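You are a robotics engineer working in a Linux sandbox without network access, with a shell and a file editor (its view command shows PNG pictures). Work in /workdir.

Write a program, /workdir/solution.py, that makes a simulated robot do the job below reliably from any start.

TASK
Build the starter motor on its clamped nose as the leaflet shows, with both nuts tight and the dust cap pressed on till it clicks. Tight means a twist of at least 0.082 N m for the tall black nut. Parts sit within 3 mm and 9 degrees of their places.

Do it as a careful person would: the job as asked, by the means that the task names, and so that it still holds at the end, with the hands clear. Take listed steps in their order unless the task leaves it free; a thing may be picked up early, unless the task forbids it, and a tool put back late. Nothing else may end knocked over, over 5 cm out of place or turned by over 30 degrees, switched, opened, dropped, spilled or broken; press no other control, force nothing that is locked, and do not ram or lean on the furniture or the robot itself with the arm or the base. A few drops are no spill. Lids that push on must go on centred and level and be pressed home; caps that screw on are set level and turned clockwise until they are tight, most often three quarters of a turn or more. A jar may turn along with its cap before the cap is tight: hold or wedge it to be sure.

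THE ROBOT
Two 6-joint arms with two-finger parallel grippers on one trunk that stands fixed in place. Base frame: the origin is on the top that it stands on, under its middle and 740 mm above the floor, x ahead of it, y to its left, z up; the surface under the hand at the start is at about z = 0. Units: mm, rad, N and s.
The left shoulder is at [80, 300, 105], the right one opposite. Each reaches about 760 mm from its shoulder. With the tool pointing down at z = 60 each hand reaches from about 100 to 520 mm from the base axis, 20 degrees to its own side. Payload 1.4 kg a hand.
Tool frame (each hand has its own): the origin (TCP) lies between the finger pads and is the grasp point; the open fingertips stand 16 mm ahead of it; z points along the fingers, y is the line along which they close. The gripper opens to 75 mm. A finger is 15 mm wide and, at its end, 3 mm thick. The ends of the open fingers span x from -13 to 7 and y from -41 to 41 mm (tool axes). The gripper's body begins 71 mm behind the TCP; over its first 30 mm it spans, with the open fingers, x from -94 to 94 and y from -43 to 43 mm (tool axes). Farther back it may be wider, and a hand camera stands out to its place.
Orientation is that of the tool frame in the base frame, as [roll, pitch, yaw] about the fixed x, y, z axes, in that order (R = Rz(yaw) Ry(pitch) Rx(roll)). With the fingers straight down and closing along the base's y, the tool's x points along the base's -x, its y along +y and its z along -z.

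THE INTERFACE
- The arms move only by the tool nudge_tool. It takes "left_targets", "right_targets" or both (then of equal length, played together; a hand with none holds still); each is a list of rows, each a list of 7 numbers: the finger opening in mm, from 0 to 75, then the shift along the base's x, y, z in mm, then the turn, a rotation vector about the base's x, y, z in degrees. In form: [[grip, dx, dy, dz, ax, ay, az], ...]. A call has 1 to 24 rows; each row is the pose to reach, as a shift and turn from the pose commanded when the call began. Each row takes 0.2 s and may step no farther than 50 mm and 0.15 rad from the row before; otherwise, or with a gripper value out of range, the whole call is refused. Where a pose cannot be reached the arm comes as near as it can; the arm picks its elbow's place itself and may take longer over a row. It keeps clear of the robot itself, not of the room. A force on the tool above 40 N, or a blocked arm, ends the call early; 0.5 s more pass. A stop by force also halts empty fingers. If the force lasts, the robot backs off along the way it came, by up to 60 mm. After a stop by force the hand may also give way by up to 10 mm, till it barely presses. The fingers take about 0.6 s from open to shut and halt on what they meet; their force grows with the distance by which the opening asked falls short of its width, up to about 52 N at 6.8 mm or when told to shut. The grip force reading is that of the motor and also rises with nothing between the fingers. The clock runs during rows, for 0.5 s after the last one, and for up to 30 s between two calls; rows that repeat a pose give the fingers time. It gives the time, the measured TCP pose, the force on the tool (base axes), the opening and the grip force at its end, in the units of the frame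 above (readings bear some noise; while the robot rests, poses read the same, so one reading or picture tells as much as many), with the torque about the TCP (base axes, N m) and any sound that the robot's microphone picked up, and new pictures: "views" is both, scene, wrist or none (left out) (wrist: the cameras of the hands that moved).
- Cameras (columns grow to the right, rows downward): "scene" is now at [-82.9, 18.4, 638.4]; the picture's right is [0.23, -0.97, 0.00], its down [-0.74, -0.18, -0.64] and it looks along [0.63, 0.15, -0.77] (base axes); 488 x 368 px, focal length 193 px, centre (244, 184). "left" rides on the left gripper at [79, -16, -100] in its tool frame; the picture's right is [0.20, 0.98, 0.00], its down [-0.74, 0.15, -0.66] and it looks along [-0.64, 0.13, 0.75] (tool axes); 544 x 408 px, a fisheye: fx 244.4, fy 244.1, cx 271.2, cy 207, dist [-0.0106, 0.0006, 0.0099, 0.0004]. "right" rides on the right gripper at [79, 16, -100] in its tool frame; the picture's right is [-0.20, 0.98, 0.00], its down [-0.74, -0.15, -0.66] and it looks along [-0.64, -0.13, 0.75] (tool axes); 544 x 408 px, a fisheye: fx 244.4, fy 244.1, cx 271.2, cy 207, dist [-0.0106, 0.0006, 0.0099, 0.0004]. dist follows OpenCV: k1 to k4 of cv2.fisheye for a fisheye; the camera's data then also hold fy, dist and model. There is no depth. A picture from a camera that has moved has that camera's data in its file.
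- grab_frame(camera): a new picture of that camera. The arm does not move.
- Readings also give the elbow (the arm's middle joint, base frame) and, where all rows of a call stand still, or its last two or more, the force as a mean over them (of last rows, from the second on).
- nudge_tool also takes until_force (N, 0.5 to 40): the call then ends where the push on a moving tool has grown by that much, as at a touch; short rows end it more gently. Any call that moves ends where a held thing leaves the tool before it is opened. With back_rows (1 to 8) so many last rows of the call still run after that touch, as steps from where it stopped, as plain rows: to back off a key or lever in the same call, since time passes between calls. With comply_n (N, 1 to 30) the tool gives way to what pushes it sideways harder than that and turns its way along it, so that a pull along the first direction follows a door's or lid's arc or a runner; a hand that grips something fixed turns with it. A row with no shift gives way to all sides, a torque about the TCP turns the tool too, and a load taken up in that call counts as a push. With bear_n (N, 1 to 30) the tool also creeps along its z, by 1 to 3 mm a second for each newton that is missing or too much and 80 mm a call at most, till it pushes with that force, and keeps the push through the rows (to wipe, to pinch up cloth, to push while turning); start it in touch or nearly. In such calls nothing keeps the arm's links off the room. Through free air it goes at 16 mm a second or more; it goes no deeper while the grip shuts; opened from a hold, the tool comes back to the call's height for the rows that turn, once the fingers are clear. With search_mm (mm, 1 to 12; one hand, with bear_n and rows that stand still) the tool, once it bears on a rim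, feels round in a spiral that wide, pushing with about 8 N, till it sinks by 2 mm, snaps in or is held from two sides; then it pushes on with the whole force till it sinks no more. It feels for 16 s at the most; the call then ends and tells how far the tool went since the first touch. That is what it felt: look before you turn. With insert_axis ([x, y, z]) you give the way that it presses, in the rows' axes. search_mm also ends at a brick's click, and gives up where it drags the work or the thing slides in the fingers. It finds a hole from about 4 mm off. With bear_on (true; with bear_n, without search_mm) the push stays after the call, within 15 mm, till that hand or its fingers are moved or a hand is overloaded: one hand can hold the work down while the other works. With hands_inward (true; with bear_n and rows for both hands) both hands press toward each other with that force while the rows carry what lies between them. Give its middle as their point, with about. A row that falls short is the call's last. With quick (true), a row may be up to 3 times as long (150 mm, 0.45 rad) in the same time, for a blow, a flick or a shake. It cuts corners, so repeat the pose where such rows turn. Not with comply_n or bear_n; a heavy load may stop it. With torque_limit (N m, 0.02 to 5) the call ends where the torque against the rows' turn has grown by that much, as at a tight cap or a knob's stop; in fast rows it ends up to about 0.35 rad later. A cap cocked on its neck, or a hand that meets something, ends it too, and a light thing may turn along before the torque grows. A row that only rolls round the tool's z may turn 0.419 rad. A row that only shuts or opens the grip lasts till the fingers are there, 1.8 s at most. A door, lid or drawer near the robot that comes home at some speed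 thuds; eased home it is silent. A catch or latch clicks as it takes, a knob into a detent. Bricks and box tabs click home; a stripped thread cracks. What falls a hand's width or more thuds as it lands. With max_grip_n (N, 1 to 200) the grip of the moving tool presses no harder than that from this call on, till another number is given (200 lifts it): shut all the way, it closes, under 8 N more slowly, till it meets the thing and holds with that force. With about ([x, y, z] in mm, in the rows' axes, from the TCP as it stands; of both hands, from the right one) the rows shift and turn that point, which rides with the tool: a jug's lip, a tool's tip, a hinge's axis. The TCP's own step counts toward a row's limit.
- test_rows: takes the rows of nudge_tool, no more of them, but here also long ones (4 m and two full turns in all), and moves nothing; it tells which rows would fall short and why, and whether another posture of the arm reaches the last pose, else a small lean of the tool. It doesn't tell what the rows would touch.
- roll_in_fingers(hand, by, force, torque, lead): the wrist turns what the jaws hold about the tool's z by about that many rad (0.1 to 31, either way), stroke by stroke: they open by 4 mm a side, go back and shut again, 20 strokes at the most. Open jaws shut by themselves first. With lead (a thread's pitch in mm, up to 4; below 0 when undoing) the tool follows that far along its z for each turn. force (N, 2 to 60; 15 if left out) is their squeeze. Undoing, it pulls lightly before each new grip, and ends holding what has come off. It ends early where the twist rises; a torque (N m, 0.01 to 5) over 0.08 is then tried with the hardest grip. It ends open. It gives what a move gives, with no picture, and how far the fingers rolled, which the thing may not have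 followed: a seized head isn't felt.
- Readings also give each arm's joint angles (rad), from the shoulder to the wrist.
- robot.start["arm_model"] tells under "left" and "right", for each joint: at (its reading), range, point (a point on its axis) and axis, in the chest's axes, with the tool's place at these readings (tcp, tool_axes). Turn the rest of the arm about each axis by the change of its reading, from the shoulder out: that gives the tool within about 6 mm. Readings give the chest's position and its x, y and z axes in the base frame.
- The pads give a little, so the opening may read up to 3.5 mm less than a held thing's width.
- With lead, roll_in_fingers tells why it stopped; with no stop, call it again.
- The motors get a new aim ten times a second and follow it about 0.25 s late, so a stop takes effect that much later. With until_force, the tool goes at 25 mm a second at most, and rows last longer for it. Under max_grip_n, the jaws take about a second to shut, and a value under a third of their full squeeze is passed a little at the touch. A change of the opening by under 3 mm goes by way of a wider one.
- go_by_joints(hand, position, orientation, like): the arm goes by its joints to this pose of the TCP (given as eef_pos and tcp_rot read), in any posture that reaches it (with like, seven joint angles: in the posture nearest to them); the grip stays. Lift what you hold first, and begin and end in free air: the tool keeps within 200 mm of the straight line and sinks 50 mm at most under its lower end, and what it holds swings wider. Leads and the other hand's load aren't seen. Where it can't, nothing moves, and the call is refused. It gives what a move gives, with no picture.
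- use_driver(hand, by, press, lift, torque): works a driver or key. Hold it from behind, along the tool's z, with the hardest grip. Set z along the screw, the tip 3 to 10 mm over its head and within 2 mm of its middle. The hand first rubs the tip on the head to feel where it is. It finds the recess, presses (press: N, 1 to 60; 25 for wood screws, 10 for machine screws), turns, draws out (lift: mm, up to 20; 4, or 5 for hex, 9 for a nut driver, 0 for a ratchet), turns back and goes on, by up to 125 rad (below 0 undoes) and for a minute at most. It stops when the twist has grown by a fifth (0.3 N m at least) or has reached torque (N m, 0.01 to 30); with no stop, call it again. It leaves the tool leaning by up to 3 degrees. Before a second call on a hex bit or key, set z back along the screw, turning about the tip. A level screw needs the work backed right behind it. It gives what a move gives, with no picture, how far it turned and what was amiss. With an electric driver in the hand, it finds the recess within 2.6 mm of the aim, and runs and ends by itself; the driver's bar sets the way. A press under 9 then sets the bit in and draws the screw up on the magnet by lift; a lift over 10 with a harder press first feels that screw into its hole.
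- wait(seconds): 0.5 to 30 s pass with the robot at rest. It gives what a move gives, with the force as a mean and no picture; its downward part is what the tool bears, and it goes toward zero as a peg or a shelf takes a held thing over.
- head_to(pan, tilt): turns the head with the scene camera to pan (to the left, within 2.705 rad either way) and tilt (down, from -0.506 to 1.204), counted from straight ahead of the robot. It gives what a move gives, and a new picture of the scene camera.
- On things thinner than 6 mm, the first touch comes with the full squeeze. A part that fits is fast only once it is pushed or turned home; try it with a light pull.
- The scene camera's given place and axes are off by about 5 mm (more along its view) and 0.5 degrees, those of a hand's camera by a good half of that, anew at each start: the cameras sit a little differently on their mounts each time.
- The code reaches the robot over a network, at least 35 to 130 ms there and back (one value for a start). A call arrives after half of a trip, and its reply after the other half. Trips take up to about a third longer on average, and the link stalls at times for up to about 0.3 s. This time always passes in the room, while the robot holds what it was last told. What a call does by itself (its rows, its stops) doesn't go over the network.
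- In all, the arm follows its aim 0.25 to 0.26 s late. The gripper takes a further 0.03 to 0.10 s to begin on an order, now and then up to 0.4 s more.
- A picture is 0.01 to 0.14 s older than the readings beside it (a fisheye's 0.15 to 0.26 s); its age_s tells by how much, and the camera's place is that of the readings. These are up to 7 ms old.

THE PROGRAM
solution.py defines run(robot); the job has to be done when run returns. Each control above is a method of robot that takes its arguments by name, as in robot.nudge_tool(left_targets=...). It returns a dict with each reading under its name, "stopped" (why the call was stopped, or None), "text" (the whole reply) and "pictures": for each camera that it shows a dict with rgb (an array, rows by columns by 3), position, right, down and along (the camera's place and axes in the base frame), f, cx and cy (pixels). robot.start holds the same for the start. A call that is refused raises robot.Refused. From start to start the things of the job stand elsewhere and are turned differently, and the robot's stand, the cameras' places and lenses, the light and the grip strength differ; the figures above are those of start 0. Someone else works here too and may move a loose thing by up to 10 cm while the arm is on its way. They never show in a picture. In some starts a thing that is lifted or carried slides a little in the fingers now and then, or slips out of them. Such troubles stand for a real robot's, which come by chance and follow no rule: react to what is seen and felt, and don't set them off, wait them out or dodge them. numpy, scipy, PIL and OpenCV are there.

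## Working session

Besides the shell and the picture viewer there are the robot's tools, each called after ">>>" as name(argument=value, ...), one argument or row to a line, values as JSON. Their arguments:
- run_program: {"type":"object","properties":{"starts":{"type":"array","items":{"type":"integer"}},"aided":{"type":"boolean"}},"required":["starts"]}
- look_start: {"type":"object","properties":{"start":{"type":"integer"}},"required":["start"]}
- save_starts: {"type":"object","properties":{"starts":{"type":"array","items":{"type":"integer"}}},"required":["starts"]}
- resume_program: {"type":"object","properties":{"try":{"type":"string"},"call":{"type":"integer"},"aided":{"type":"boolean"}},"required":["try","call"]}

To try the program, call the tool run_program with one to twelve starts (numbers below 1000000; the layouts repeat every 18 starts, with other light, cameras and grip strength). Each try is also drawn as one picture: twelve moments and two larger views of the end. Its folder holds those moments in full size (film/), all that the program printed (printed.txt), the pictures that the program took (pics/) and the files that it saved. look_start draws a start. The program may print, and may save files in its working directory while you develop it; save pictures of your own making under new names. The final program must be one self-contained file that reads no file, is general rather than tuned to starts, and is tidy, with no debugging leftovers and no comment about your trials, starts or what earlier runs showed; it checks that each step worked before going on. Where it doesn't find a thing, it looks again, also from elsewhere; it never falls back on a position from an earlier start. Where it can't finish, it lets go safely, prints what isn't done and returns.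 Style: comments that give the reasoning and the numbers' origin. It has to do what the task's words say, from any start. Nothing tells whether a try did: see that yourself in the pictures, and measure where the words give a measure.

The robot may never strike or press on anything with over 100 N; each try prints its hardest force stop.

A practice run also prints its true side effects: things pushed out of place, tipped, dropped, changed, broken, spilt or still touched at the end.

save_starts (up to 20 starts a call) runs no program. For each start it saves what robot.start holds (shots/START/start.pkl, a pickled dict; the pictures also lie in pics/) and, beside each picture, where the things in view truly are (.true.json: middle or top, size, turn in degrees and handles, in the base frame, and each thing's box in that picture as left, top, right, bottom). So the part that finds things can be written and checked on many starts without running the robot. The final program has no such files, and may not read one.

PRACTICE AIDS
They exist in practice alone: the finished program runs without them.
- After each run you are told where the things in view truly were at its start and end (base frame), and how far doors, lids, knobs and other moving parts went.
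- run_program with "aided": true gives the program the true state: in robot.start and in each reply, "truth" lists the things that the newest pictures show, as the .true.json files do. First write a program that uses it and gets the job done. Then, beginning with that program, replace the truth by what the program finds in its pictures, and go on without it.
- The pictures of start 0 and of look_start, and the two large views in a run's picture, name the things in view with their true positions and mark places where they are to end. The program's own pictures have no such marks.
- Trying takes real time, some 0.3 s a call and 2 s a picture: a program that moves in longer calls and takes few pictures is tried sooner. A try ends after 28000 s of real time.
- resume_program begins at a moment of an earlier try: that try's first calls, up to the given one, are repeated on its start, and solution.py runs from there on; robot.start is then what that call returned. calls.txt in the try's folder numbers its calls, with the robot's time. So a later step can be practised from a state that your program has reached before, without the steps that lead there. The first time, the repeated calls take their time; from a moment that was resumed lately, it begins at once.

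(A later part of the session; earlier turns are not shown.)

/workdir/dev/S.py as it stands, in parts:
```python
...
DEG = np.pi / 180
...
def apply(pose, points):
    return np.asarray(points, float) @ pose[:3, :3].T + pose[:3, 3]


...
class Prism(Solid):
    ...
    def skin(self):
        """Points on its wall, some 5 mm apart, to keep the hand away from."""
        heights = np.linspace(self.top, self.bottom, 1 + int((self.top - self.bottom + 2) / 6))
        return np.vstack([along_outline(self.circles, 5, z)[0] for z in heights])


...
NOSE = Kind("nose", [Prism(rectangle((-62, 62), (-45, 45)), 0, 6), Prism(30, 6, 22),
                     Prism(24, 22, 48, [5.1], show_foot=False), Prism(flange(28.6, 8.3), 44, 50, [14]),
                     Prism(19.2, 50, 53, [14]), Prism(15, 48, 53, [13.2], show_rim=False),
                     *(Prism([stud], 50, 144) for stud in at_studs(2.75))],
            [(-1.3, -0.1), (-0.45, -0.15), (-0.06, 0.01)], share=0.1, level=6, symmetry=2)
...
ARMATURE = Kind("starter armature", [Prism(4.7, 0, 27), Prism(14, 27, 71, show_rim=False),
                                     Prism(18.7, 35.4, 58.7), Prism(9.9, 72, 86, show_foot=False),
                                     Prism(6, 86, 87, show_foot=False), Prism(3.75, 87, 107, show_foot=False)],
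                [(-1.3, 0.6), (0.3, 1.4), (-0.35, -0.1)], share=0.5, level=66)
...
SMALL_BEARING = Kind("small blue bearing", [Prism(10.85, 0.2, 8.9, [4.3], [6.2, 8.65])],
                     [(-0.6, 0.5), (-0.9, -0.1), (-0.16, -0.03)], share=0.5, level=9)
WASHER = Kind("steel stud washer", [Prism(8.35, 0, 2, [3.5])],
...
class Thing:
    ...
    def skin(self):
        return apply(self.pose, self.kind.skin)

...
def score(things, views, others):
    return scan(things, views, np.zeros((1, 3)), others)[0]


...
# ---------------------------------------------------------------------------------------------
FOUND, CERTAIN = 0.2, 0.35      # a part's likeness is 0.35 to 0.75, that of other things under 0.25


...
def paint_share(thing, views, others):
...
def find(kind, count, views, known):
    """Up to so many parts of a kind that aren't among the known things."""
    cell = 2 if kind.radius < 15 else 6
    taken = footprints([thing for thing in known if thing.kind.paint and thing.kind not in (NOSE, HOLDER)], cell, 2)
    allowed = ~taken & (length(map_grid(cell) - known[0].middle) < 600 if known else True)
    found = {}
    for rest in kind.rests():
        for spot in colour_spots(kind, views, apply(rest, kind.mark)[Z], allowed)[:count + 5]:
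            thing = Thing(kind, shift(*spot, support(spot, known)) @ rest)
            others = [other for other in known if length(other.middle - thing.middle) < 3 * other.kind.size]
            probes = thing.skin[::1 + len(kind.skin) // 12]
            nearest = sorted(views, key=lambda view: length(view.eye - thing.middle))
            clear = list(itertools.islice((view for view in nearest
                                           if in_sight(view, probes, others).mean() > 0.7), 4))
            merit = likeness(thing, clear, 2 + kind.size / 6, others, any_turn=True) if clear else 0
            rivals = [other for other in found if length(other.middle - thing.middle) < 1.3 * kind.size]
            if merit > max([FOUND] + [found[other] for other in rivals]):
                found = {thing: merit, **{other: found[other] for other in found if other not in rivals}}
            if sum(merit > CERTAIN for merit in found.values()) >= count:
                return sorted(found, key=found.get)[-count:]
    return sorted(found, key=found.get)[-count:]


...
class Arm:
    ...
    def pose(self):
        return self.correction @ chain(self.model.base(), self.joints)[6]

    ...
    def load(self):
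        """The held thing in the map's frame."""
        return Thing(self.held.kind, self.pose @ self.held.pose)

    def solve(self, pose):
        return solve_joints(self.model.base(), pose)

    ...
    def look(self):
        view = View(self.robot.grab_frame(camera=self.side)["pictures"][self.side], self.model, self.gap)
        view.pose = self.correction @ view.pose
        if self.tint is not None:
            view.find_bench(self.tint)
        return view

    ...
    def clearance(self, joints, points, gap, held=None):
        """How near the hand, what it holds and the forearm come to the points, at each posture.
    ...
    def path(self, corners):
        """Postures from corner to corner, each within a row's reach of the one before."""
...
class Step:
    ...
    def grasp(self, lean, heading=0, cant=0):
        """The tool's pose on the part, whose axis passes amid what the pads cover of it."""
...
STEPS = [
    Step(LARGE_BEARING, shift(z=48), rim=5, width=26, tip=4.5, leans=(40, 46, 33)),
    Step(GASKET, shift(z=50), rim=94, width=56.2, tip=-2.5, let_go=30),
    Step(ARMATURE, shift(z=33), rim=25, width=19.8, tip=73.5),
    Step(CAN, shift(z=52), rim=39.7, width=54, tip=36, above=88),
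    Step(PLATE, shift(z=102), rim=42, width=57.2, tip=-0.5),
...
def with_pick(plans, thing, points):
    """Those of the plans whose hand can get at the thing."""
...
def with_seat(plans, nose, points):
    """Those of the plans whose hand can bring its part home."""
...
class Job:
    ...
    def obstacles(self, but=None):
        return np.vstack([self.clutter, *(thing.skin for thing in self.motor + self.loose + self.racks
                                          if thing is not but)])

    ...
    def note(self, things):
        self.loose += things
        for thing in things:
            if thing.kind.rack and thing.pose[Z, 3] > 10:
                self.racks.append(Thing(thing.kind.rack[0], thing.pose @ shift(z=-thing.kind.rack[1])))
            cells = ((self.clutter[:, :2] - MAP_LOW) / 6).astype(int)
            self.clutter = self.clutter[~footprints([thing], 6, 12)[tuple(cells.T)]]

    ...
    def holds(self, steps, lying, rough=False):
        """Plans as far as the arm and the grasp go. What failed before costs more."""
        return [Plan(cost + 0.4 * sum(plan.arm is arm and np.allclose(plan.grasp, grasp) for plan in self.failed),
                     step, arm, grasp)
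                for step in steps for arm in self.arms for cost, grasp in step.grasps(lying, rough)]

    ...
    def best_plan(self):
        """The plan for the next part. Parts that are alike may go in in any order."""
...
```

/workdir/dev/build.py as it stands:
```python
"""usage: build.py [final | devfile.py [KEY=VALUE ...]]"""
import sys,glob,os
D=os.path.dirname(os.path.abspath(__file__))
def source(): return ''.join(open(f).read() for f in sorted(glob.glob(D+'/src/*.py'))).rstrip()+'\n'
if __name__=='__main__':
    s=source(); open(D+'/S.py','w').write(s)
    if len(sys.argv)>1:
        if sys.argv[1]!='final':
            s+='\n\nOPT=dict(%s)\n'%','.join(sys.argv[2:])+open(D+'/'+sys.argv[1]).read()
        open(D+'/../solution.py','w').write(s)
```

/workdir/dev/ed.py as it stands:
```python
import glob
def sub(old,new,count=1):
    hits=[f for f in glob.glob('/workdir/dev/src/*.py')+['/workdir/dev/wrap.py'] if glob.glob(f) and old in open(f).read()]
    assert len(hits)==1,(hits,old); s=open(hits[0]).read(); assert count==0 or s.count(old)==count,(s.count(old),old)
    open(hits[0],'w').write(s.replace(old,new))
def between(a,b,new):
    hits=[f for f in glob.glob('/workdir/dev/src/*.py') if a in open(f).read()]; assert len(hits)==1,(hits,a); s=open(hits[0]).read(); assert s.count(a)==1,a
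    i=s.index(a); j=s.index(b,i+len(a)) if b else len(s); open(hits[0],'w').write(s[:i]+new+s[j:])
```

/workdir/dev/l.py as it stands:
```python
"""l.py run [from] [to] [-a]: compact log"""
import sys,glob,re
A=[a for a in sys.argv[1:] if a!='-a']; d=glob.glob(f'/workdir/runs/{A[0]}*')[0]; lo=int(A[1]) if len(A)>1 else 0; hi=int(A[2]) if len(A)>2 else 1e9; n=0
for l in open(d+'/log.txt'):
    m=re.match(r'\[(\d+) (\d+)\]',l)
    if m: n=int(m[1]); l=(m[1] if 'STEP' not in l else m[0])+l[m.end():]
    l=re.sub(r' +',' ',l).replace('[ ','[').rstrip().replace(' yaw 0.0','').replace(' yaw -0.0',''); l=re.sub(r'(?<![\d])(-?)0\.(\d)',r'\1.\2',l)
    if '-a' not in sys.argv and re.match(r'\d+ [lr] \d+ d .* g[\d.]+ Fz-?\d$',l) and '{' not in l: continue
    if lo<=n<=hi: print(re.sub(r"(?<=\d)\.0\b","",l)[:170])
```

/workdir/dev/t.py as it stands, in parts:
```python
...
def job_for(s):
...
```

View /workdir/tmp/a.png

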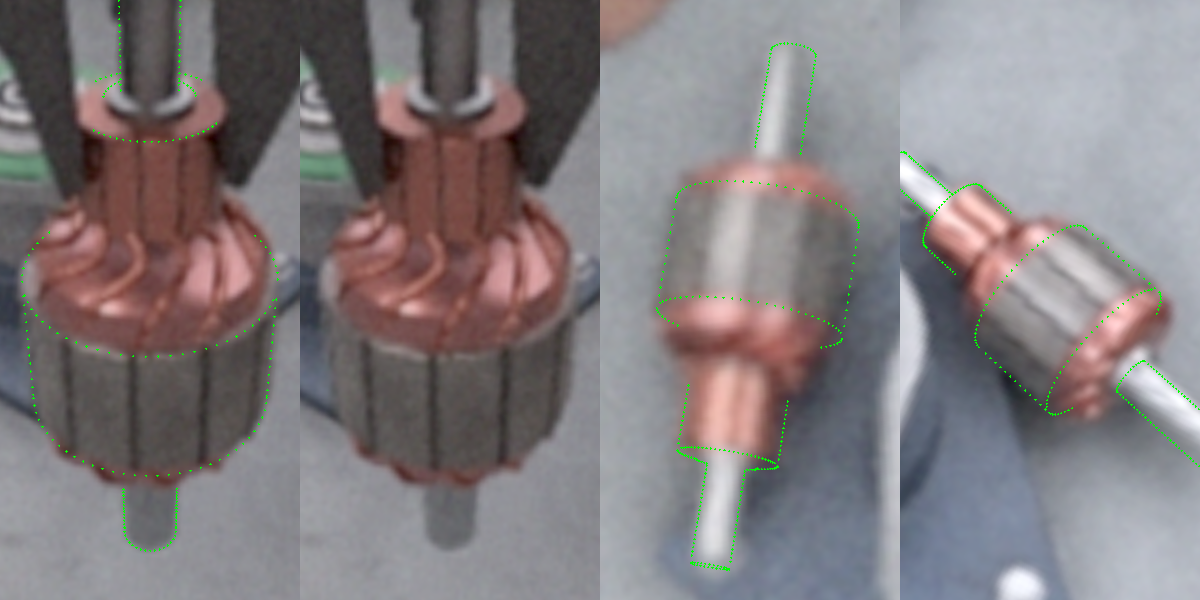

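```bash
cd /workdir/dev; export OMP_NUM_THREADS=1; cat > t5.py <<'E'
from dv import *
s=9; M,V,tr=pickle.load(open(f'../tmp/S{s}.pkl','rb')); K,P=pickle.load(open(f'../tmp/K{s}.pkl','rb')); nose=Thing(NOSE,K[0][1])
LK=S.likeness
def lk(t,vs,r,o,**k):
    m=apply(t.pose,t.kind.mark); s=LK(t,vs,r,o,**k); print(m,t.middle,t.pose[:3,2],len(vs),round(s,2),round(score([t],vs,o),2),round(paint_share(t,vs,o),2),[round(score([t],[v],o),2) for v in vs]); return s
S.likeness=lk
print(find(ARMATURE,1,V,[nose]))
E
python t5.py | sed 's/np.float64//g'
```

```text
[537.  33.  66.] [542.82  31.03  53.5 ] [0. 0. 1.] 4 0.02 0.09 0.23 [(0.14), (0.01), (0.09), (0.07)]
[585.   3.  66.] [587.68  12.35  53.5 ] [0. 0. 1.] 4 0.0 0.04 0.07 [(0.09), (-0.01), (0.06), (0.01)]
[375.  51.  72.] [372.33  58.43  59.5 ] [0. 0. 1.] 4 0.01 0.02 0.3 [(0.11), (-0.03), (-0.05), (0.05)]
[ 405.  -153.    18.7] [ 403.66 -150.27   18.7 ] [-0.19 -0.98  0.  ] 4 0.01 0.08 0.19 [(0.08), (0.06), (0.09), (0.07)]
[585.   39.   18.7] [588.66  50.87  18.7 ] [-0.58 -0.81  0.  ] 4 0.01 0.07 0.16 [(0.07), (0.1), (0.02), (0.09)]
[]
```

```bash
cd /workdir/dev; export OMP_NUM_THREADS=1; cat > e1.py <<'E'
from ed import *
sub('''            probes = thing.skin[::1 + len(kind.skin) // 12]
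''','''            probes = apply(thing.pose, (kind.skin[::1 + len(kind.skin) // 12] + kind.mark) / 2)
''')
sub('''FOUND, CERTAIN = 0.2, 0.35      # a part's likeness is 0.35 to 0.75, that of other things under 0.25
''','''# A part's likeness is mostly 0.35 to 0.75, and down to 0.2 where it is far off or half hidden;
# that of other things is under 0.15. What is only likely is looked at again from close by.
LIKELY, FOUND, CERTAIN = 0.15, 0.2, 0.33
''')
sub("if merit > max([FOUND] + ","if merit > max([LIKELY] + ")
sub("share=0.5, level=9)","share=0.4, level=9)")
E
python e1.py; python t5.py | sed 's/np.float64//g' | sed -n 4p; cat > t6.py <<'E'
from t import *
J=job_for(9); M,V,tr=pickle.load(open(f'../tmp/S9.pkl','rb'))
J.note(find(ARMATURE,1,V,J.motor+J.racks+J.loose)); th=J.loose[-1]
for st in STEPS[:2]:
    J.to_do.remove(st); J.motor.append(Thing(st.kind,J.motor[0].pose@st.seat)); J.loose=[t for t in J.loose if t.kind is not st.kind]
t0=time.time(); pts=J.obstacles(th)
def show(p): 
    return '%s cost %.1f rel lean %.0f'%(p.arm.side,p.cost,np.arctan2(p.grasp[0,2],-p.grasp[2,2])/DEG)+''.join(' %s %s room %.1f'%(n,p.arm.solve(T),p.arm.clearance(p.arm.solve(T)[None],pts,30)[0]) for n,T in (('pick',p.pick),('place',p.place)) if T is not None)
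H=J.holds(STEPS[2:3],True)
for p in with_seat(H,J.motor[0],pts): print('seat',show(p))
for p in with_pick(J.holds(STEPS[2:3],True,True),th,pts): print('pick',show(p),p.gap)
p=J.best_plan(); print(show(p),p.stopover and (p.stopover.middle,p.stopover.pose[:3,2]),time.time()-t0)
E
python t6.py
```

```text
[393.   51.   18.7] [401.13  38.85  18.7 ] [-0.46  0.89  0.  ] 4 0.23 0.23 0.5 [(0.21), (0.25), (0.2), (0.2)]
seat left cost 0.1 rel lean 50 place [-0.93 -0.05  2.09  0.37 -0.47 -0.48] room 7.1
seat right cost 0.1 rel lean 50 place [1.04 0.14 1.87 0.44 0.56 0.57] room 7.1
seat left cost 0.3 rel lean 57 place [-0.96 -0.11  2.22  0.19 -0.56 -0.45] room 8.2
seat right cost 0.3 rel lean 57 place [1.07 0.09 2.01 0.25 0.65 0.53] room 8.2
seat right cost 0.8 rel lean -50 place [ 1.25  0.49  1.6   0.99  0.86 -1.66] room 6.7
seat left cost 0.9 rel lean -50 place [-1.19  0.28  1.92  0.81 -0.84  1.75] room 6.7
seat right cost 1.0 rel lean -57 place [ 1.27  0.52  1.64  0.93  0.98 -1.63] room 7.1
seat left cost 1.0 rel lean -57 place [-1.22  0.31  1.97  0.73 -0.96  1.74] room 7.1
pick left cost 1.6 rel lean -50 pick [-0.42  0.34  1.96  0.39  0.6   0.43] room 7.4 31.8
pick left cost 1.7 rel lean -57 pick [-0.44  0.41  1.81  0.59  0.53  0.46] room 7.4 31.8
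pick left cost 2.3 rel lean -70 pick [-0.5   0.57  1.52  0.92  0.41  0.51] room 7.4 31.8
pick left cost 4.1 rel lean -90 pick [-0.67  0.75  1.2   1.21  0.01  0.42] room 0.1 24.8
pick right cost 4.6 rel lean -90 pick [ 0.74  0.88  0.94  1.33 -0.01  1.83] room 0.1 24.8
left cost 2.1 rel lean -50 pick [-0.42  0.34  1.96  0.39  0.6   0.43] room 7.4 place [-1.19  0.28  1.92  0.81 -0.84  1.75] room 6.7 None 0.8377206325531006
```

```bash
cd /workdir/dev; python build.py wrap.py views=1 probe=1 stop=5
```

```text
(no output)
```

>>> run_program(
  starts=[19,21,26,27,38,40],
)

```text
start 19: the program ran to its end; ended at 586 s after 467 calls; force stops 0; side effects: none; picture: runs/031_start19/film.png
truly, at the start (base frame, mm): large black bearing middle [125.0, -66.0, 5.0], turned -37.0 degrees; green starter gasket middle [171.0, 252.0, 12.0], turned -88.0 degrees; starter armature middle [347.0, 213.0, 54.0], turned 93.0 degrees; black magnet can middle [416.0, 293.0, 25.0], turned -90.0 degrees; brown brush plate middle [159.0, 124.0, 5.0], turned 100.0 degrees; carbon brush middle [364.0, 123.0, 8.0], turned 154.0 degrees; carbon brush middle [366.0, -242.0, 8.0], turned -29.0 degrees; red thrust washer middle [274.0, -111.0, 15.0], turned -104.0 degrees; alloy end cover middle [372.0, -124.0, 14.0], turned -67.0 degrees; small blue bearing middle [366.0, -284.0, 5.0], turned 37.0 degrees; steel stud washer middle [263.0, -153.0, 15.0], turned -104.0 degrees; steel stud washer middle [253.0, -196.0, 15.0], turned -104.0 degrees; tall black nut middle [337.0, 33.0, 6.0], turned 157.0 degrees; tall black nut middle [528.0, -243.0, 6.0], turned 148.0 degrees; orange dust cap middle [94.0, -141.0, 7.0], turned 137.0 degrees; five-pole core middle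 [335.0, -426.0, 6.0], turned -76.0 degrees
truly, at the end (base frame, mm): green starter gasket middle [248.0, 29.0, 51.0], turned -90.0 degrees; starter armature middle [248.0, 30.0, 86.0], turned 36.0 degrees; black magnet can middle [248.0, 31.0, 77.0], turned 179.0 degrees; brown brush plate middle [248.0, 31.0, 107.0], turned 90.0 degrees; carbon brush middle [364.0, 123.0, 8.0], turned 153.0 degrees; carbon brush middle [13.0, -154.0, 8.0], turned -126.0 degrees; carbon brush middle [136.0, -21.0, 8.0], turned -38.0 degrees; alloy end cover middle [372.0, -124.0, 14.0], turned -67.0 degrees; small blue bearing middle [366.0, -284.0, 5.0], turned 37.0 degrees; steel stud washer middle [263.0, -153.0, 15.0], turned -104.0 degrees; tall black nut middle [325.0, 127.0, 6.0], turned 59.0 degrees; orange dust cap middle [94.0, -141.0, 7.0], turned 137.0 degrees; armature holder middle [278.0, 185.0, 16.0], turned -90.0 degrees; pegged washer holder middle [263.0, -153.0, 9.0], turned -104.0 degrees; gasket rest middle [171.0, 252.0, 6.0], turned -88.0 degrees; starter leaflet middle [532.0, 36.0, 133.0], turned -90.0 degrees
Trying again: the large black bearing won't go in
Trying again: the fingers missed the large black bearing
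Trying again: the large black bearing isn't where it was
Trying again: the fingers missed the large black bearing
Trying again: the fingers missed the large black bearing
Trying again: the large black bearing isn't where it was
Trying again: the right arm fell short
Trying again: the left arm was stopped: stopped in row 16 (left hand): the arm was blocked (arm near the robot's body); the commanded pose is now the measured one

start 21: the program ran to its end; ended at 827 s after 726 calls; force stops 1, the hardest at 49 N; side effects: none; picture: runs/031_start21/film.png
truly, at the start (base frame, mm): large black bearing middle [492.0, -8.0, 5.0], turned -117.0 degrees; green starter gasket middle [220.0, 289.0, 12.0], turned -110.0 degrees; starter armature middle [282.0, -57.0, 54.0], turned -28.0 degrees; black magnet can middle [194.0, 184.0, 25.0], turned 105.0 degrees; brown brush plate middle [396.0, 288.0, 5.0], turned -164.0 degrees; carbon brush middle [340.0, -281.0, 8.0], turned -113.0 degrees; carbon brush middle [281.0, -162.0, 8.0], turned 57.0 degrees; carbon brush middle [297.0, 110.0, 8.0], turned 111.0 degrees; red thrust washer middle [394.0, -89.0, 15.0], turned -123.0 degrees; alloy end cover middle [135.0, -51.0, 14.0], turned -51.0 degrees; small blue bearing middle [487.0, -92.0, 5.0], turned 79.0 degrees; steel stud washer middle [370.0, -127.0, 15.0], turned -123.0 degrees; steel stud washer middle [347.0, -164.0, 15.0], turned -123.0 degrees; tall black nut middle [500.0, 127.0, 6.0], turned 24.0 degrees; tall black nut middle [550.0, -218.0, 6.0], turned 106.0 degrees; orange dust cap middle [227.0, -158.0, 7.0], turned -86.0 degrees
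truly, at the end (base frame, mm): green starter gasket middle [348.0, 30.0, 51.0], turned 90.0 degrees; starter armature middle [348.0, 30.0, 86.0], turned 1.0 degrees; black magnet can middle [348.0, 30.0, 77.0], turned 89.0 degrees; brown brush plate middle [348.0, 29.0, 107.0], turned 90.0 degrees; carbon brush middle [340.0, -281.0, 8.0], turned -113.0 degrees; carbon brush middle [207.0, 18.0, 8.0], turned -89.0 degrees; carbon brush middle [281.0, -162.0, 8.0], turned 57.0 degrees; carbon brush middle [297.0, 110.0, 8.0], turned 111.0 degrees; red thrust washer middle [394.0, -89.0, 15.0], turned -123.0 degrees; alloy end cover middle [135.0, -51.0, 14.0], turned -51.0 degrees; small blue bearing middle [487.0, -92.0, 5.0], turned 79.0 degrees; steel stud washer middle [370.0, -127.0, 15.0], turned -123.0 degrees; steel stud washer middle [347.0, -164.0, 15.0], turned -123.0 degrees; tall black nut middle [500.0, 127.0, 6.0], turned 24.0 degrees; tall black nut middle [550.0, -218.0, 6.0], turned 106.0 degrees; orange dust cap middle [227.0, -158.0, 7.0], turned -86.0 degrees
Trying again: the large black bearing won't go in
Trying again: the large black bearing won't go in
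Trying again: the fingers missed the large black bearing
Trying again: the large black bearing isn't where it was
Trying again: the large black bearing isn't where it was
Trying again: the large black bearing isn't where it was
Trying again: the large black bearing won't go in
Trying again: the large black bearing isn't where it was
Trying again: the right arm was stopped: stopped in row 21 (right hand): the force on the tool passed its limit at 49 N (the readings are from after the stop) (hand on the other arm); the commanded pose is now the measured one

start 26: the program ran to its end; ended at 246 s after 197 calls; force stops 0; side effects: sm gasket is still touched; picture: runs/031_start26/film.png
truly, at the start (base frame, mm): large black bearing middle [200.0, 485.0, 5.0], turned -14.0 degrees; green starter gasket middle [268.0, 558.0, 12.0], turned -90.0 degrees; starter armature middle [431.0, 170.0, 54.0], turned -50.0 degrees; black magnet can middle [108.0, 535.0, 25.0], turned 50.0 degrees; brown brush plate middle [198.0, 383.0, 5.0], turned -41.0 degrees; carbon brush middle [499.0, 41.0, 8.0], turned 136.0 degrees; carbon brush middle [464.0, 309.0, 8.0], turned 2.0 degrees; carbon brush middle [274.0, 383.0, 8.0], turned 159.0 degrees; red thrust washer middle [352.0, 127.0, 15.0], turned -94.0 degrees; alloy end cover middle [125.0, 163.0, 14.0], turned 65.0 degrees; small blue bearing middle [420.0, 89.0, 5.0], turned 54.0 degrees; steel stud washer middle [350.0, 83.0, 15.0], turned -94.0 degrees; steel stud washer middle [347.0, 39.0, 15.0], turned -94.0 degrees; tall black nut middle [285.0, 480.0, 6.0], turned 51.0 degrees; tall black nut middle [452.0, 21.0, 6.0], turned 138.0 degrees; orange dust cap middle [322.0, 193.0, 7.0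], turned 112.0 degrees
truly, at the end (base frame, mm): large black bearing middle [348.0, 330.0, 53.0], turned -87.0 degrees; green starter gasket middle [218.0, 355.0, 285.0], turned -125.0 degrees; starter armature middle [431.0, 170.0, 54.0], turned -50.0 degrees; black magnet can middle [108.0, 535.0, 25.0], turned 50.0 degrees; brown brush plate middle [198.0, 383.0, 5.0], turned -41.0 degrees; carbon brush middle [499.0, 41.0, 8.0], turned 136.0 degrees; carbon brush middle [464.0, 309.0, 8.0], turned 2.0 degrees; carbon brush middle [274.0, 383.0, 8.0], turned 159.0 degrees; alloy end cover middle [125.0, 163.0, 14.0], turned 65.0 degrees; tall black nut middle [285.0, 480.0, 6.0], turned 51.0 degrees; tall black nut middle [452.0, 21.0, 6.0], turned 138.0 degrees; orange dust cap middle [322.0, 193.0, 7.0], turned 112.0 degrees; cream source coil middle [264.0, -200.0, 18.0], turned -176.0 degrees; green charging coil middle [323.0, -165.0, 15.0], turned -173.0 degrees; green charging coil middle [263.0, -130.0, 15.0], turned -177.0 degrees; armature holder middle [378.0, 485.0, 16.0], turned -90.0 degrees
Trying again: the green starter gasket won't go in
Trying again: the left arm fell short
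Trying again: the left arm fell short
Trying again: the left arm fell short
Trying again: the left arm fell short
Trying again: the left arm fell short
Trying again: the left arm fell short
Trying again: the left arm fell short
Trying again: the left arm fell short
Stopped: the left arm fell short. Not done: green starter gasket, starter armature, black magnet can, brown brush plate, carbon brush, carbon brush, carbon brush, carbon brush, red thrust washer, alloy end cover, small blue bearing, steel stud washer, steel stud washer, tall black nut, tall black nut, orange dust cap

start 27: the program ran to its end; ended at 430 s after 232 calls; force stops 0; side effects: none; picture: runs/031_start27/film.png
truly, at the start (base frame, mm): large black bearing middle [255.0, 177.0, 5.0], turned 150.0 degrees; green starter gasket middle [158.0, 158.0, 12.0], turned -103.0 degrees; starter armature middle [408.0, 39.0, 19.0], turned -49.0 degrees; black magnet can middle [555.0, 316.0, 25.0], turned 161.0 degrees; brown brush plate middle [495.0, -6.0, 5.0], turned -114.0 degrees; carbon brush middle [305.0, -190.0, 8.0], turned 153.0 degrees; carbon brush middle [373.0, -101.0, 8.0], turned 40.0 degrees; carbon brush middle [501.0, -183.0, 8.0], turned -16.0 degrees; carbon brush middle [256.0, -74.0, 8.0], turned 139.0 degrees; red thrust washer middle [412.0, -155.0, 15.0], turned -87.0 degrees; alloy end cover middle [149.0, 24.0, 14.0], turned -128.0 degrees; small blue bearing middle [498.0, -270.0, 5.0], turned 142.0 degrees; steel stud washer middle [414.0, -199.0, 15.0], turned -87.0 degrees; steel stud washer middle [417.0, -243.0, 15.0], turned -87.0 degrees; tall black nut middle [303.0, -116.0, 6.0], turned -72.0 degrees; tall black nut middle [307.0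, -255.0, 6.0], turned 69.0 degrees
truly, at the end (base frame, mm): large black bearing middle [256.0, 245.0, 5.0], turned 171.0 degrees; green starter gasket middle [158.0, 158.0, 12.0], turned -103.0 degrees; starter armature middle [408.0, 39.0, 19.0], turned -49.0 degrees; black magnet can middle [555.0, 316.0, 25.0], turned 161.0 degrees; brown brush plate middle [495.0, -6.0, 5.0], turned -114.0 degrees; carbon brush middle [305.0, -190.0, 8.0], turned 153.0 degrees; carbon brush middle [373.0, -101.0, 8.0], turned 40.0 degrees; carbon brush middle [501.0, -183.0, 8.0], turned -16.0 degrees; carbon brush middle [256.0, -74.0, 8.0], turned 139.0 degrees; red thrust washer middle [412.0, -155.0, 15.0], turned -87.0 degrees; alloy end cover middle [149.0, 24.0, 14.0], turned -128.0 degrees; small blue bearing middle [498.0, -270.0, 5.0], turned 142.0 degrees; steel stud washer middle [414.0, -199.0, 15.0], turned -87.0 degrees; steel stud washer middle [417.0, -243.0, 15.0], turned -87.0 degrees; tall black nut middle [303.0, -116.0, 6.0], turned -72.0 degrees; tall black nut middle [307.0, -255.0, 6.0], turned 69.0 degrees
Trying again: the large black bearing isn't where it was
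Trying again: the fingers missed the large black bearing
Trying again: the large black bearing isn't where it was
Trying again: the large black bearing isn't where it was
Trying again: the large black bearing isn't where it was
Trying again: the large black bearing isn't where it was
Trying again: the large black bearing isn't where it was
Trying again: the large black bearing isn't where it was
Trying again: the large black bearing isn't where it was
Stopped: the large black bearing isn't where it was. Not done: large black bearing, green starter gasket, starter armature, black magnet can, brown brush plate, carbon brush, carbon brush, carbon brush, carbon brush, red thrust washer, alloy end cover, small blue bearing, steel stud washer, steel stud washer, tall black nut, tall black nut, orange dust cap

start 38: the program ran to its end; ended at 449 s after 314 calls; force stops 0; side effects: none; picture: runs/031_start38/film.png
truly, at the start (base frame, mm): large black bearing middle [449.0, 161.0, 5.0], turned 49.0 degrees; green starter gasket middle [257.0, 391.0, 12.0], turned -106.0 degrees; starter armature middle [275.0, 264.0, 54.0], turned -108.0 degrees; black magnet can middle [167.0, 180.0, 25.0], turned 177.0 degrees; brown brush plate middle [471.0, 285.0, 5.0], turned 95.0 degrees; carbon brush middle [345.0, -117.0, 8.0], turned -34.0 degrees; carbon brush middle [322.0, 290.0, 8.0], turned -176.0 degrees; carbon brush middle [352.0, 26.0, 8.0], turned 58.0 degrees; alloy end cover middle [240.0, 78.0, 14.0], turned -83.0 degrees; small blue bearing middle [489.0, 45.0, 5.0], turned 124.0 degrees; steel stud washer middle [278.0, -53.0, 15.0], turned -113.0 degrees; tall black nut middle [389.0, -188.0, 6.0], turned -75.0 degrees; tall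 black nut middle [307.0, -226.0, 6.0], turned 122.0 degrees; orange dust cap middle [469.0, -112.0, 7.0], turned 109.0 degrees; armature holder middle [378.0, 285.0, 16.0], turned -90.0 degrees; five-pole core middle [435.0, -326.0, 6.0], turned -76.0 degrees
truly, at the end (base frame, mm): large black bearing middle [331.0, 19.0, 5.0], turned 35.0 degrees; green starter gasket middle [257.0, 391.0, 12.0], turned -106.0 degrees; starter armature middle [275.0, 264.0, 54.0], turned -108.0 degrees; black magnet can middle [167.0, 180.0, 25.0], turned 177.0 degrees; brown brush plate middle [471.0, 285.0, 5.0], turned 95.0 degrees; carbon brush middle [345.0, -117.0, 8.0], turned -34.0 degrees; carbon brush middle [352.0, 26.0, 8.0], turned 58.0 degrees; red thrust washer middle [296.0, -12.0, 15.0], turned -113.0 degrees; alloy end cover middle [177.0, 74.0, 14.0], turned -84.0 degrees; small blue bearing middle [489.0, 45.0, 5.0], turned 124.0 degrees; steel stud washer middle [278.0, -53.0, 15.0], turned -113.0 degrees; steel stud washer middle [261.0, -93.0, 15.0], turned -113.0 degrees; tall black nut middle [389.0, -188.0, 6.0], turned -75.0 degrees; tall black nut middle [307.0, -226.0, 6.0], turned 122.0 degrees; orange dust cap middle [469.0, -112.0, 7.0], turned 109.0 degrees; green charging coil middle [263.0, -330.0, 15.0], turned -177.0 degrees
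Trying again: the left arm was stopped: stopped in row 1 (left hand): the held thing left the tool; the commanded pose is now the measured one
Trying again: the fingers missed the large black bearing
Trying again: the large black bearing isn't where it was
Trying again: the large black bearing won't go in
Trying again: the fingers missed the large black bearing
Trying again: the large black bearing isn't where it was
Trying again: the fingers missed the large black bearing
Trying again: the large black bearing isn't where it was
Trying again: the fingers missed the large black bearing
Stopped: the fingers missed the large black bearing. Not done: large black bearing, green starter gasket, starter armature, black magnet can, brown brush plate, carbon brush, carbon brush, carbon brush, carbon brush, red thrust washer, alloy end cover, small blue bearing, steel stud washer, steel stud washer, tall black nut, tall black nut, orange dust cap

start 40: the program ran to its end; ended at 452 s after 304 calls; force stops 0; side effects: none; picture: runs/031_start40/film.png
truly, at the start (base frame, mm): large black bearing middle [254.0, -119.0, 5.0], turned -170.0 degrees; green starter gasket middle [336.0, 291.0, 12.0], turned -94.0 degrees; starter armature middle [314.0, -55.0, 54.0], turned -120.0 degrees; black magnet can middle [489.0, 309.0, 25.0], turned -81.0 degrees; brown brush plate middle [158.0, 117.0, 5.0], turned 145.0 degrees; carbon brush middle [434.0, -33.0, 8.0], turned -160.0 degrees; carbon brush middle [369.0, -83.0, 8.0], turned -79.0 degrees; red thrust washer middle [314.0, -141.0, 15.0], turned -84.0 degrees; alloy end cover middle [446.0, -108.0, 14.0], turned -40.0 degrees; small blue bearing middle [105.0, -67.0, 5.0], turned 179.0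 degrees; steel stud washer middle [318.0, -185.0, 15.0], turned -84.0 degrees; steel stud washer middle [323.0, -229.0, 15.0], turned -84.0 degrees; tall black nut middle [308.0, 116.0, 6.0], turned 90.0 degrees; orange dust cap middle [433.0, -238.0, 7.0], turned -92.0 degrees; gasket rest middle [336.0, 291.0, 6.0], turned -94.0 degrees; armature holder middle [378.0, 185.0, 16.0], turned -90.0 degrees
truly, at the end (base frame, mm): large black bearing middle [302.0, -59.0, 5.0], turned 179.0 degrees; green starter gasket middle [336.0, 291.0, 12.0], turned -94.0 degrees; starter armature middle [319.0, -54.0, 54.0], turned -121.0 degrees; black magnet can middle [489.0, 309.0, 25.0], turned -81.0 degrees; brown brush plate middle [158.0, 117.0, 5.0], turned 145.0 degrees; carbon brush middle [434.0, -33.0, 8.0], turned -160.0 degrees; carbon brush middle [369.0, -83.0, 8.0], turned -79.0 degrees; carbon brush middle [174.0, -3.0, 8.0], turned -82.0 degrees; carbon brush middle [186.0, -177.0, 8.0], turned -90.0 degrees; alloy end cover middle [446.0, -108.0, 14.0], turned -40.0 degrees; small blue bearing middle [105.0, -67.0, 5.0], turned 179.0 degrees; steel stud washer middle [318.0, -185.0, 15.0], turned -84.0 degrees; steel stud washer middle [323.0, -229.0, 15.0], turned -84.0 degrees; tall black nut middle [308.0, 116.0, 6.0], turned 90.0 degrees; tall black nut middle [229.0, 31.0, 6.0], turned 142.0 degrees; orange dust cap middle [433.0, -238.0, 7.0], turned -92.0 degrees
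Trying again: the fingers missed the large black bearing
Trying again: the large black bearing isn't where it was
Trying again: the fingers missed the large black bearing
Trying again: the large black bearing isn't where it was
Trying again: the large black bearing won't go in
Trying again: the large black bearing isn't where it was
Trying again: the fingers missed the large black bearing
Trying again: the large black bearing isn't where it was
Trying again: the fingers missed the large black bearing
Stopped: the fingers missed the large black bearing. Not done: large black bearing, green starter gasket, starter armature, black magnet can, brown brush plate, carbon brush, carbon brush, carbon brush, carbon brush, red thrust washer, alloy end cover, small blue bearing, steel stud washer, steel stud washer, tall black nut, tall black nut, orange dust cap
```

```bash
cd /workdir/dev; for s in 19 21 26 27 38 40; do echo == $s; python l.py 031_start$s | grep 'probe\|PRINT\|SEAT\|BARR\|END\|rror\|plan' | cut -c1-110; done
```

```text
== 19
59 plan 0 left cost 1.8 lean 46
66 probe open [1.9 .3] s20 hand [-10.2 .3 20.2] tip 4.8
68 probe shut [.6 1.2] s25 hand [-10.1 -.0 20.3] tip 4.9
154 PRINT Trying again: the large black bearing won't go in
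166 plan 0 right cost 2.2 lean 46
171 probe open [-.2 .3] s36 hand [-10.2 -.4 20.4] tip 5
173 probe shut [1.1 -.5] s9 hand [-10 -1.1 20.6] tip 5.2
174 probe open [.9 1.1] s10 hand [-10 -1.1 20.6] tip 5.2
176 probe shut [.8 -3.9] s14 hand [-10.2 -.9 20.7] tip 5.3
177 PRINT Trying again: the fingers missed the large black bearing
179 plan 0 right cost 2.6 lean 46
181 PRINT Trying again: the large black bearing isn't where it was
204 plan 0 left cost 2.8 lean 46
213 probe open [1.3 -3] s14 hand [-12.9 2.6 23] tip 7.5
215 probe shut [3.5 -1.1] s16 hand [-12.5 4.4 23.4] tip 7.9
216 probe open [3.5 -1.1] s16 hand [-12.5 4.4 23.4] tip 7.9
218 probe shut [-6.1 -2.2] s10 hand [-11.5 3.5 23.5] tip 8
219 PRINT Trying again: the fingers missed the large black bearing
222 plan 0 right cost 2.9 lean 40
227 probe open [-2.2 -1.6] s38 hand [-9.3 -1 21] tip 4.9
229 probe shut [-.8 1] s6 hand [-9.1 -.8 20.3] tip 4.2
230 probe open [.1 .8] s7 hand [-9.1 -.8 20.3] tip 4.2
232 probe shut [.5 -.2] s8 hand [-9.1 -.6 20.4] tip 4.2
233 PRINT Trying again: the fingers missed the large black bearing
236 plan 0 left cost 3.1 lean 40
238 PRINT Trying again: the large black bearing isn't where it was
261 plan 0 left cost 3.1 lean 46
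266 probe open [-2 -.4] s25 hand [-10.4 -.4 19.6] tip 4.1
268 probe shut [-1.6 .6] s23 hand [-10.3 -.5 19.9] tip 4.4
284 SEAT ok s42
286 BARRED right [172.6 243 25.5]
288 BARRED right [171.3 243.2 25.5]
290 BARRED right [172.6 240.9 25.2]
292 BARRED right [170.8 241.1 25.2]
295 plan 1 right cost 1 lean 40
299 PRINT Trying again: the right arm fell short
303 plan 1 left cost 1 lean 18
304 PRINT Trying again: the left arm was stopped: stopped in row 16 (left hand): the arm was blocked (arm near
305 BARRED left [172.2 252.9 25.5]
308 BARRED right [170.2 241.9 25.2]
310 BARRED right [171.3 240 24.6]
312 BARRED left [173.5 248.6 25.3]
314 BARRED left [173.5 253 25.5]
316 BARRED right [175.3 241.3 25.2]
318 BARRED left [171.2 252.4 25.5]
320 BARRED right [171.2 243.8 25.5]
322 BARRED right [169.6 240.7 24.6]
324 BARRED left [172.7 250.8 25.6]
327 plan 1 left cost 1.2 lean 10
332 probe open [-.4 .6] s49 hand [-.3 -.0 13.7] tip 7.8
334 probe shut [-1.4 .1] s52 hand [-.0 -.3 13.7] tip 7.8
350 SEAT ok s39
352 plan 2 left cost .1 lean 25
358 probe open [-1 -.4] s36 hand [-5.4 .4 90.8] tip 73.8
360 probe shut [1.3 -.2] s36 hand [-5.4 -.2 89.9] tip 72.9
412 SEAT ok s30
414 plan 3 left cost .1 lean 25
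419 probe open [-1.4 -.8] s36 hand [-4.3 -1 52.9] tip 35.9
421 probe shut [-.4 -2.4] s40 hand [-3.7 -1 52.3] tip 35.1
440 SEAT ok s52
443 plan 4 right cost .6 lean 25
451 probe open [-1.9 -.1] s40 hand [-5.3 -.4 15.6] tip -1.5
453 probe shut [-.3 1.2] s44 hand [-4.4 -.3 15.8] tip -1.3
467 SEAT ok s42
467 END cpu 83
== 21
59 plan 0 left cost 1.9 lean 46
66 probe open [-1.5 -.9] s27 hand [-11.1 -.7 20.6] tip 5.1
68 probe shut [.4 .6] s27 hand [-11 -.9 19.4] tip 4
144 PRINT Trying again: the large black bearing won't go in
153 plan 0 left cost 2.1 lean 46
158 probe open [-1.3 -.5] s34 hand [-11.6 .4 19.7] tip 4.2
160 probe shut [-.0 1.3] s28 hand [-11.5 -.1 19.4] tip 3.9
242 PRINT Trying again: the large black bearing won't go in
252 plan 0 right cost 2.2 lean 46
257 probe open [-1.5 .7] s27 hand [-11.7 .3 20.4] tip 4.8
259 probe shut [5.6 -.2] s18 hand [-11.5 .7 20] tip 4.6
260 probe open [5.4 -.0] s17 hand [-11.5 .7 20] tip 4.6
262 probe shut [.9 4.4] s13 hand [-11.8 .6 20.1] tip 4.7
263 PRINT Trying again: the fingers missed the large black bearing
266 plan 0 left cost 2.5 lean 46
268 PRINT Trying again: the large black bearing isn't where it was
288 plan 0 right cost 2.6 lean 46
291 PRINT Trying again: the large black bearing isn't where it was
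314 plan 0 left cost 2.8 lean 40
316 PRINT Trying again: the large black bearing isn't where it was
336 plan 0 right cost 2.9 lean 40
342 probe open [.9 -.4] s30 hand [-8.6 .1 19.9] tip 3.7
344 probe shut [1.8 -.6] s28 hand [-8.2 -.2 20] tip 3.9
442 PRINT Trying again: the large black bearing won't go in
452 plan 0 left cost 2.9 lean 46
454 PRINT Trying again: the large black bearing isn't where it was
474 plan 0 right cost 3 lean 46
480 probe open [-2.5 .1] s26 hand [-10.8 .1 19.8] tip 4.3
482 probe shut [-1.3 -.4] s28 hand [-10.7 .1 19.5] tip 4
572 SEAT ok s48
574 plan 1 right cost 1.1 lean 40
575 PRINT Trying again: the right arm was stopped: stopped in row 21 (right hand): the force on the tool passe
579 plan 1 left cost 1.1 lean 25
588 probe open [-1 .1] s44 hand [-4.8 .5 15.2] tip 9.1
590 probe shut [.3 -.6] s38 hand [-4.2 .1 14.6] tip 8.4
616 SEAT ok s39
619 plan 2 right cost .1 lean 25
627 probe open [.8 -.8] s39 hand [-4.2 -.6 90.3] tip 73.3
629 probe shut [-.5 -.9] s39 hand [-4.4 -1 90.6] tip 73.6
669 SEAT ok s36
671 plan 3 right cost .2 lean 25
679 probe open [1.3 1.3] s65 hand [-5.2 .2 52.4] tip 35.3
681 probe shut [1.2 .6] s61 hand [-5.5 .0 52.3] tip 35.2
700 SEAT ok s41
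703 plan 4 left cost .7 lean 25
710 probe open [-1.3 -.4] s40 hand [-5.1 -.4 15.9] tip -1.2
712 probe shut [.7 -.3] s38 hand [-2.7 -.2 16] tip -1
726 SEAT ok s39
726 END cpu 88
== 26
58 BARRED left [200.7 474.9 19.9]
61 plan 0 left cost 1.8 lean 46
66 probe open [-1.6 .9] s30 hand [-10.8 -.0 19.7] tip 4.3
68 probe shut [1.2 1.7] s27 hand [-10.9 .6 19.3] tip 3.8
100 SEAT ok s49
102 plan 1 left cost 1.2 lean 25
107 probe open [-.1 .1] s56 hand [-4.4 -.2 14.5] tip 8.4
109 probe shut [4.4 .7] s32 hand [-4.3 -.6 14] tip 7.9
187 PRINT Trying again: the green starter gasket won't go in
189 PRINT Trying again: the left arm fell short
190 PRINT Trying again: the left arm fell short
191 PRINT Trying again: the left arm fell short
192 PRINT Trying again: the left arm fell short
193 PRINT Trying again: the left arm fell short
194 PRINT Trying again: the left arm fell short
195 PRINT Trying again: the left arm fell short
196 PRINT Trying again: the left arm fell short
196 PRINT Stopped: the left arm fell short. Not done: green starter gasket, starter armature, black magnet can
197 END cpu 53
== 27
58 BARRED left [239.4 182.6 19.9]
61 plan 0 left cost 1.9 lean 46
63 PRINT Trying again: the large black bearing isn't where it was
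82 plan 0 right cost 2 lean 46
88 probe open [-1.8 .2] s31 hand [-10.8 .0 19.6] tip 4.1
90 probe shut [2.8 4.1] s9 hand [-10.3 -.4 19.2] tip 3.7
91 probe open [5.4 2] s9 hand [-10.3 -.4 19.2] tip 3.7
93 probe shut [6.2 -1.3] s10 hand [-10.4 -.2 19.5] tip 4
94 PRINT Trying again: the fingers missed the large black bearing
98 plan 0 left cost 2.3 lean 46
100 PRINT Trying again: the large black bearing isn't where it was
119 plan 0 right cost 2.3 lean 46
122 PRINT Trying again: the large black bearing isn't where it was
140 BARRED left [238.5 245.6 19.9]
143 plan 0 left cost 2.7 lean 46
145 PRINT Trying again: the large black bearing isn't where it was
163 plan 0 right cost 2.7 lean 46
166 PRINT Trying again: the large black bearing isn't where it was
186 plan 0 right cost 2.8 lean 40
189 PRINT Trying again: the large black bearing isn't where it was
207 BARRED left [240 245.4 20.6]
210 plan 0 left cost 2.9 lean 40
212 PRINT Trying again: the large black bearing isn't where it was
229 plan 0 left cost 3.1 lean 46
231 PRINT Trying again: the large black bearing isn't where it was
231 PRINT Stopped: the large black bearing isn't where it was. Not done: large black bearing, green starter ga
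232 END cpu 56
== 38
59 plan 0 left cost 2.3 lean 46
64 probe open [-1.8 -.5] s30 hand [-10.5 .0 19.7] tip 4.3
66 probe shut [1.5 .3] s28 hand [-9.7 .1 20] tip 4.6
69 PRINT Trying again: the left arm was stopped: stopped in row 1 (left hand): the held thing left the tool; t
87 plan 0 left cost 2.6 lean 46
96 probe open [-.9 -1.6] s16 hand [-12.2 2.3 23.9] tip 8.2
98 probe shut [-1.6 -1] s13 hand [-11.9 3 23.7] tip 8.1
99 probe open [-1.6 -.9] s13 hand [-11.9 3 23.7] tip 8.1
101 probe shut [-2.8 -2] s17 hand [-12.5 2.1 23.8] tip 8.1
102 PRINT Trying again: the fingers missed the large black bearing
105 plan 0 right cost 2.9 lean 46
108 PRINT Trying again: the large black bearing isn't where it was
128 plan 0 right cost 3 lean 40
134 probe open [-.1 .7] s36 hand [-10.1 .8 20.3] tip 4.1
136 probe shut [2.2 1.1] s31 hand [-10 1 18.4] tip 2.3
222 PRINT Trying again: the large black bearing won't go in
233 plan 0 left cost 2.9 lean 40
238 probe open [.3 -1] s30 hand [-9.1 -.1 20.9] tip 4.8
240 probe shut [4.9 -.4] s5 hand [-9.4 -.3 20.9] tip 4.8
241 probe open [3.6 -.4] s4 hand [-9.4 -.3 20.9] tip 4.8
243 probe shut [3.7 3.2] s8 hand [-9 .1 20.6] tip 4.5
244 PRINT Trying again: the fingers missed the large black bearing
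246 plan 0 left cost 3 lean 46
248 PRINT Trying again: the large black bearing isn't where it was
265 plan 0 left cost 3.7 lean 40
270 probe open [4.1 2.8] s15 hand [-9.8 -.3 20.8] tip 4.6
272 probe shut [3.4 1.7] s17 hand [-9.6 -.1 20.1] tip 4
273 probe open [3.7 1.8] s18 hand [-9.6 -.1 20.1] tip 4
275 probe shut [-5.4 .5] s14 hand [-9.9 .5 19.5] tip 3.3
276 PRINT Trying again: the fingers missed the large black bearing
278 plan 0 left cost 3.8 lean 33
280 PRINT Trying again: the large black bearing isn't where it was
302 plan 0 left cost 3.1 lean 46
307 probe open [-.8 .3] s36 hand [-11.2 .5 20.5] tip 4.9
309 probe shut [.6 .1] s7 hand [-11.2 -.3 20.3] tip 4.9
310 probe open [.4 -1.2] s10 hand [-11.2 -.3 20.3] tip 4.9
312 probe shut [7.6 -1.1] s13 hand [-10.5 -.2 20] tip 4.5
313 PRINT Trying again: the fingers missed the large black bearing
313 PRINT Stopped: the fingers missed the large black bearing. Not done: large black bearing, green starter ga
314 END cpu 57
== 40
59 plan 0 left cost 1.8 lean 46
65 probe open [-2.2 -.7] s28 hand [-10.6 .2 20.6] tip 5.1
67 probe shut [-.2 -.2] s6 hand [-9.8 -.6 20.4] tip 5
68 probe open [-.8 -.1] s5 hand [-9.8 -.6 20.4] tip 5
70 probe shut [-.6 1.7] s9 hand [-9.9 .7 19.7] tip 4.2
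71 PRINT Trying again: the fingers missed the large black bearing
75 plan 0 right cost 2 lean 46
77 PRINT Trying again: the large black bearing isn't where it was
98 plan 0 left cost 2.2 lean 46
106 probe open [1 -1] s32 hand [-10.4 -.4 20.1] tip 4.7
108 probe shut [4.9 3.8] s7 hand [-10.3 -.4 20.1] tip 4.7
109 probe open [4.9 3.8] s6 hand [-10.3 -.4 20.1] tip 4.7
111 probe shut [-.7 -.9] s8 hand [-10.4 -.4 20.1] tip 4.7
112 PRINT Trying again: the fingers missed the large black bearing
116 plan 0 right cost 2.4 lean 46
118 PRINT Trying again: the large black bearing isn't where it was
139 plan 0 left cost 2.7 lean 46
145 probe open [-5.1 -1.4] s32 hand [-11.4 .5 20] tip 4.6
147 probe shut [-3.2 .1] s31 hand [-10.6 .1 19.4] tip 4
219 PRINT Trying again: the large black bearing won't go in
229 plan 0 right cost 2.8 lean 46
231 PRINT Trying again: the large black bearing isn't where it was
254 plan 0 left cost 2.8 lean 40
259 probe open [-.4 .8] s29 hand [-9.3 .4 21.1] tip 4.9
261 probe shut [-3.4 1.7] s9 hand [-9.5 .1 19.9] tip 3.7
262 probe open [-3.7 1.7] s6 hand [-9.5 .1 19.9] tip 3.7
264 probe shut [-3 1.8] s8 hand [-9.3 -.5 20.1] tip 3.9
265 PRINT Trying again: the fingers missed the large black bearing
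268 plan 0 right cost 2.8 lean 40
270 PRINT Trying again: the large black bearing isn't where it was
291 plan 0 right cost 3.5 lean 46
297 probe open [-2.1 1.6] s24 hand [-10.8 .7 20.2] tip 4.8
299 probe shut [5.5 -.3] s20 hand [-10 .1 20.2] tip 4.8
300 probe open [4 .0] s16 hand [-10 .1 20.2] tip 4.8
302 probe shut [5.3 -.4] s28 hand [-10.2 -.1 19.8] tip 4.4
303 PRINT Trying again: the fingers missed the large black bearing
303 PRINT Stopped: the fingers missed the large black bearing. Not done: large black bearing, green starter ga
304 END cpu 50
```

```bash
cd /workdir/dev; for s in 19 21 27 38 40; do python l.py 031_start$s | grep ' like ' | head -9 | sed 's/.* L/L/' | tr '\n' ';'; echo; done; python l.py 031_start21 69 144 | grep 'peck\|load\|sink' | cut -c1-100 | head -24; python l.py 031_start40 62 69 -a | cut -c1-100; rm -f ../tmp/a.png; cat > p.py <<'E'
"""p.py run:call ... : centre crops of raw pics taken at these calls"""
import sys,glob,cv2,numpy as np,os
ims=[]
for a in sys.argv[1:]:
    r,n=a.split(':'); d=glob.glob(f'/workdir/runs/{r}*')[0]; calls=[int(l.split()[0]) for l in open(d+'/calls.txt') if 'grab_frame' in l]
    fs=sorted(glob.glob(d+'/pics/*.png'),key=lambda f:int(os.path.basename(f).split('_')[0])); fs=fs[len(fs)-len(calls):]
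    for k in n.split(','):
        im=cv2.imread(fs[calls.index(int(k))]); h=int(os.environ.get('H',50)); o=cv2.resize(im[180-int(h*.8):180+int(h*.8),272-h:272+h],(300,240),interpolation=cv2.INTER_CUBIC); cv2.putText(o,r[-2:]+':'+k,(2,12),0,.42,(0,255,255),1); ims.append(o)
ims+=[0*ims[0]]*(-len(ims)%4); cv2.imwrite('/workdir/tmp/a.png',np.vstack([np.hstack(ims[i:i+4]) for i in range(0,len(ims),4)]))
E
python p.py 031_start40:65,67 031_start27:88,90 031_start21:66,68 031_start26:107,109
```

```text
L36 s36 p67;L44 s44 p61;L0 s5 p6;L40 s40 p58;L53 s53 p48;L0 s1 p0;L36 s36 p61;L51 s51 p98;L57 s57 p95;
L42 s42 p61;L29 s44 p36;L30 s39 p39;L11 s17 p36;L19 s42 p30;L18 s48 p27;L27 s49 p33;L12 s43 p24;L33 s43 p39;
L7 s44 p18;L37 s41 p42;L0 s4 p3;L5 s43 p15;L8 s46 p18;L5 s42 p15;L8 s48 p18;L2 s49 p9;L5 s44 p15;
L41 s41 p58;L43 s43 p61;L1 s18 p9;L47 s47 p70;L42 s42 p61;L0 s7 p0;L31 s31 p60;L0 s21 p0;L42 s42 p58;
L31 s41 p39;L0 s5 p0;L26 s39 p36;L0 s4 p0;L28 s43 p36;L8 s48 p18;L29 s45 p36;L0 s7 p0;L34 s34 p55;
70 load [2.3 1.2 -.2] [.1 .2 -.0] s31
74 load [.3 .0 .3] [-.0 -1.7 .0] s28 [.5 .7 7.4] rot[-1.7 .0 .0]
76 peck m2/52 [2.2 -2 4.8] rot[-1 .0 .0]
87 peck m1/45 [.7 .1 4.4]
94 peck m.7/48 [1.2 -1.6 5.2]
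101 peck m1.1/47 [.5 -.3 5.2]
112 peck m1.2/47 [1.3 -1.3 5]
119 peck m1.5/47 [-1.8 -1.2 5]
130 peck m.8/48 [2.4 -1.4 5.2]
137 peck m1/46 [-.6 -.7 5]
144 peck m.8/48 [3.3 -.5 5.2]
62 like [249.8 -116.4 5] [-1.2 1.7 .0] 0 L31 s41 p39
63 l 4 d [-1.4 .7 -21.9] 0 g38 Fz3
64 l 3 d [-.3 -.1 -10.2] 0 g38 Fz2
65 probe open [-2.2 -.7] s28 hand [-10.6 .2 20.6] tip 5.1
66 l 2 d [.0 .0 .0] 0 g16 Fz0
67 probe shut [-.2 -.2] s6 hand [-9.8 -.6 20.4] tip 5
68 probe open [-.8 -.1] s5 hand [-9.8 -.6 20.4] tip 5
69 l 2 d [.0 .0 .0] 0 g38 Fz1
```

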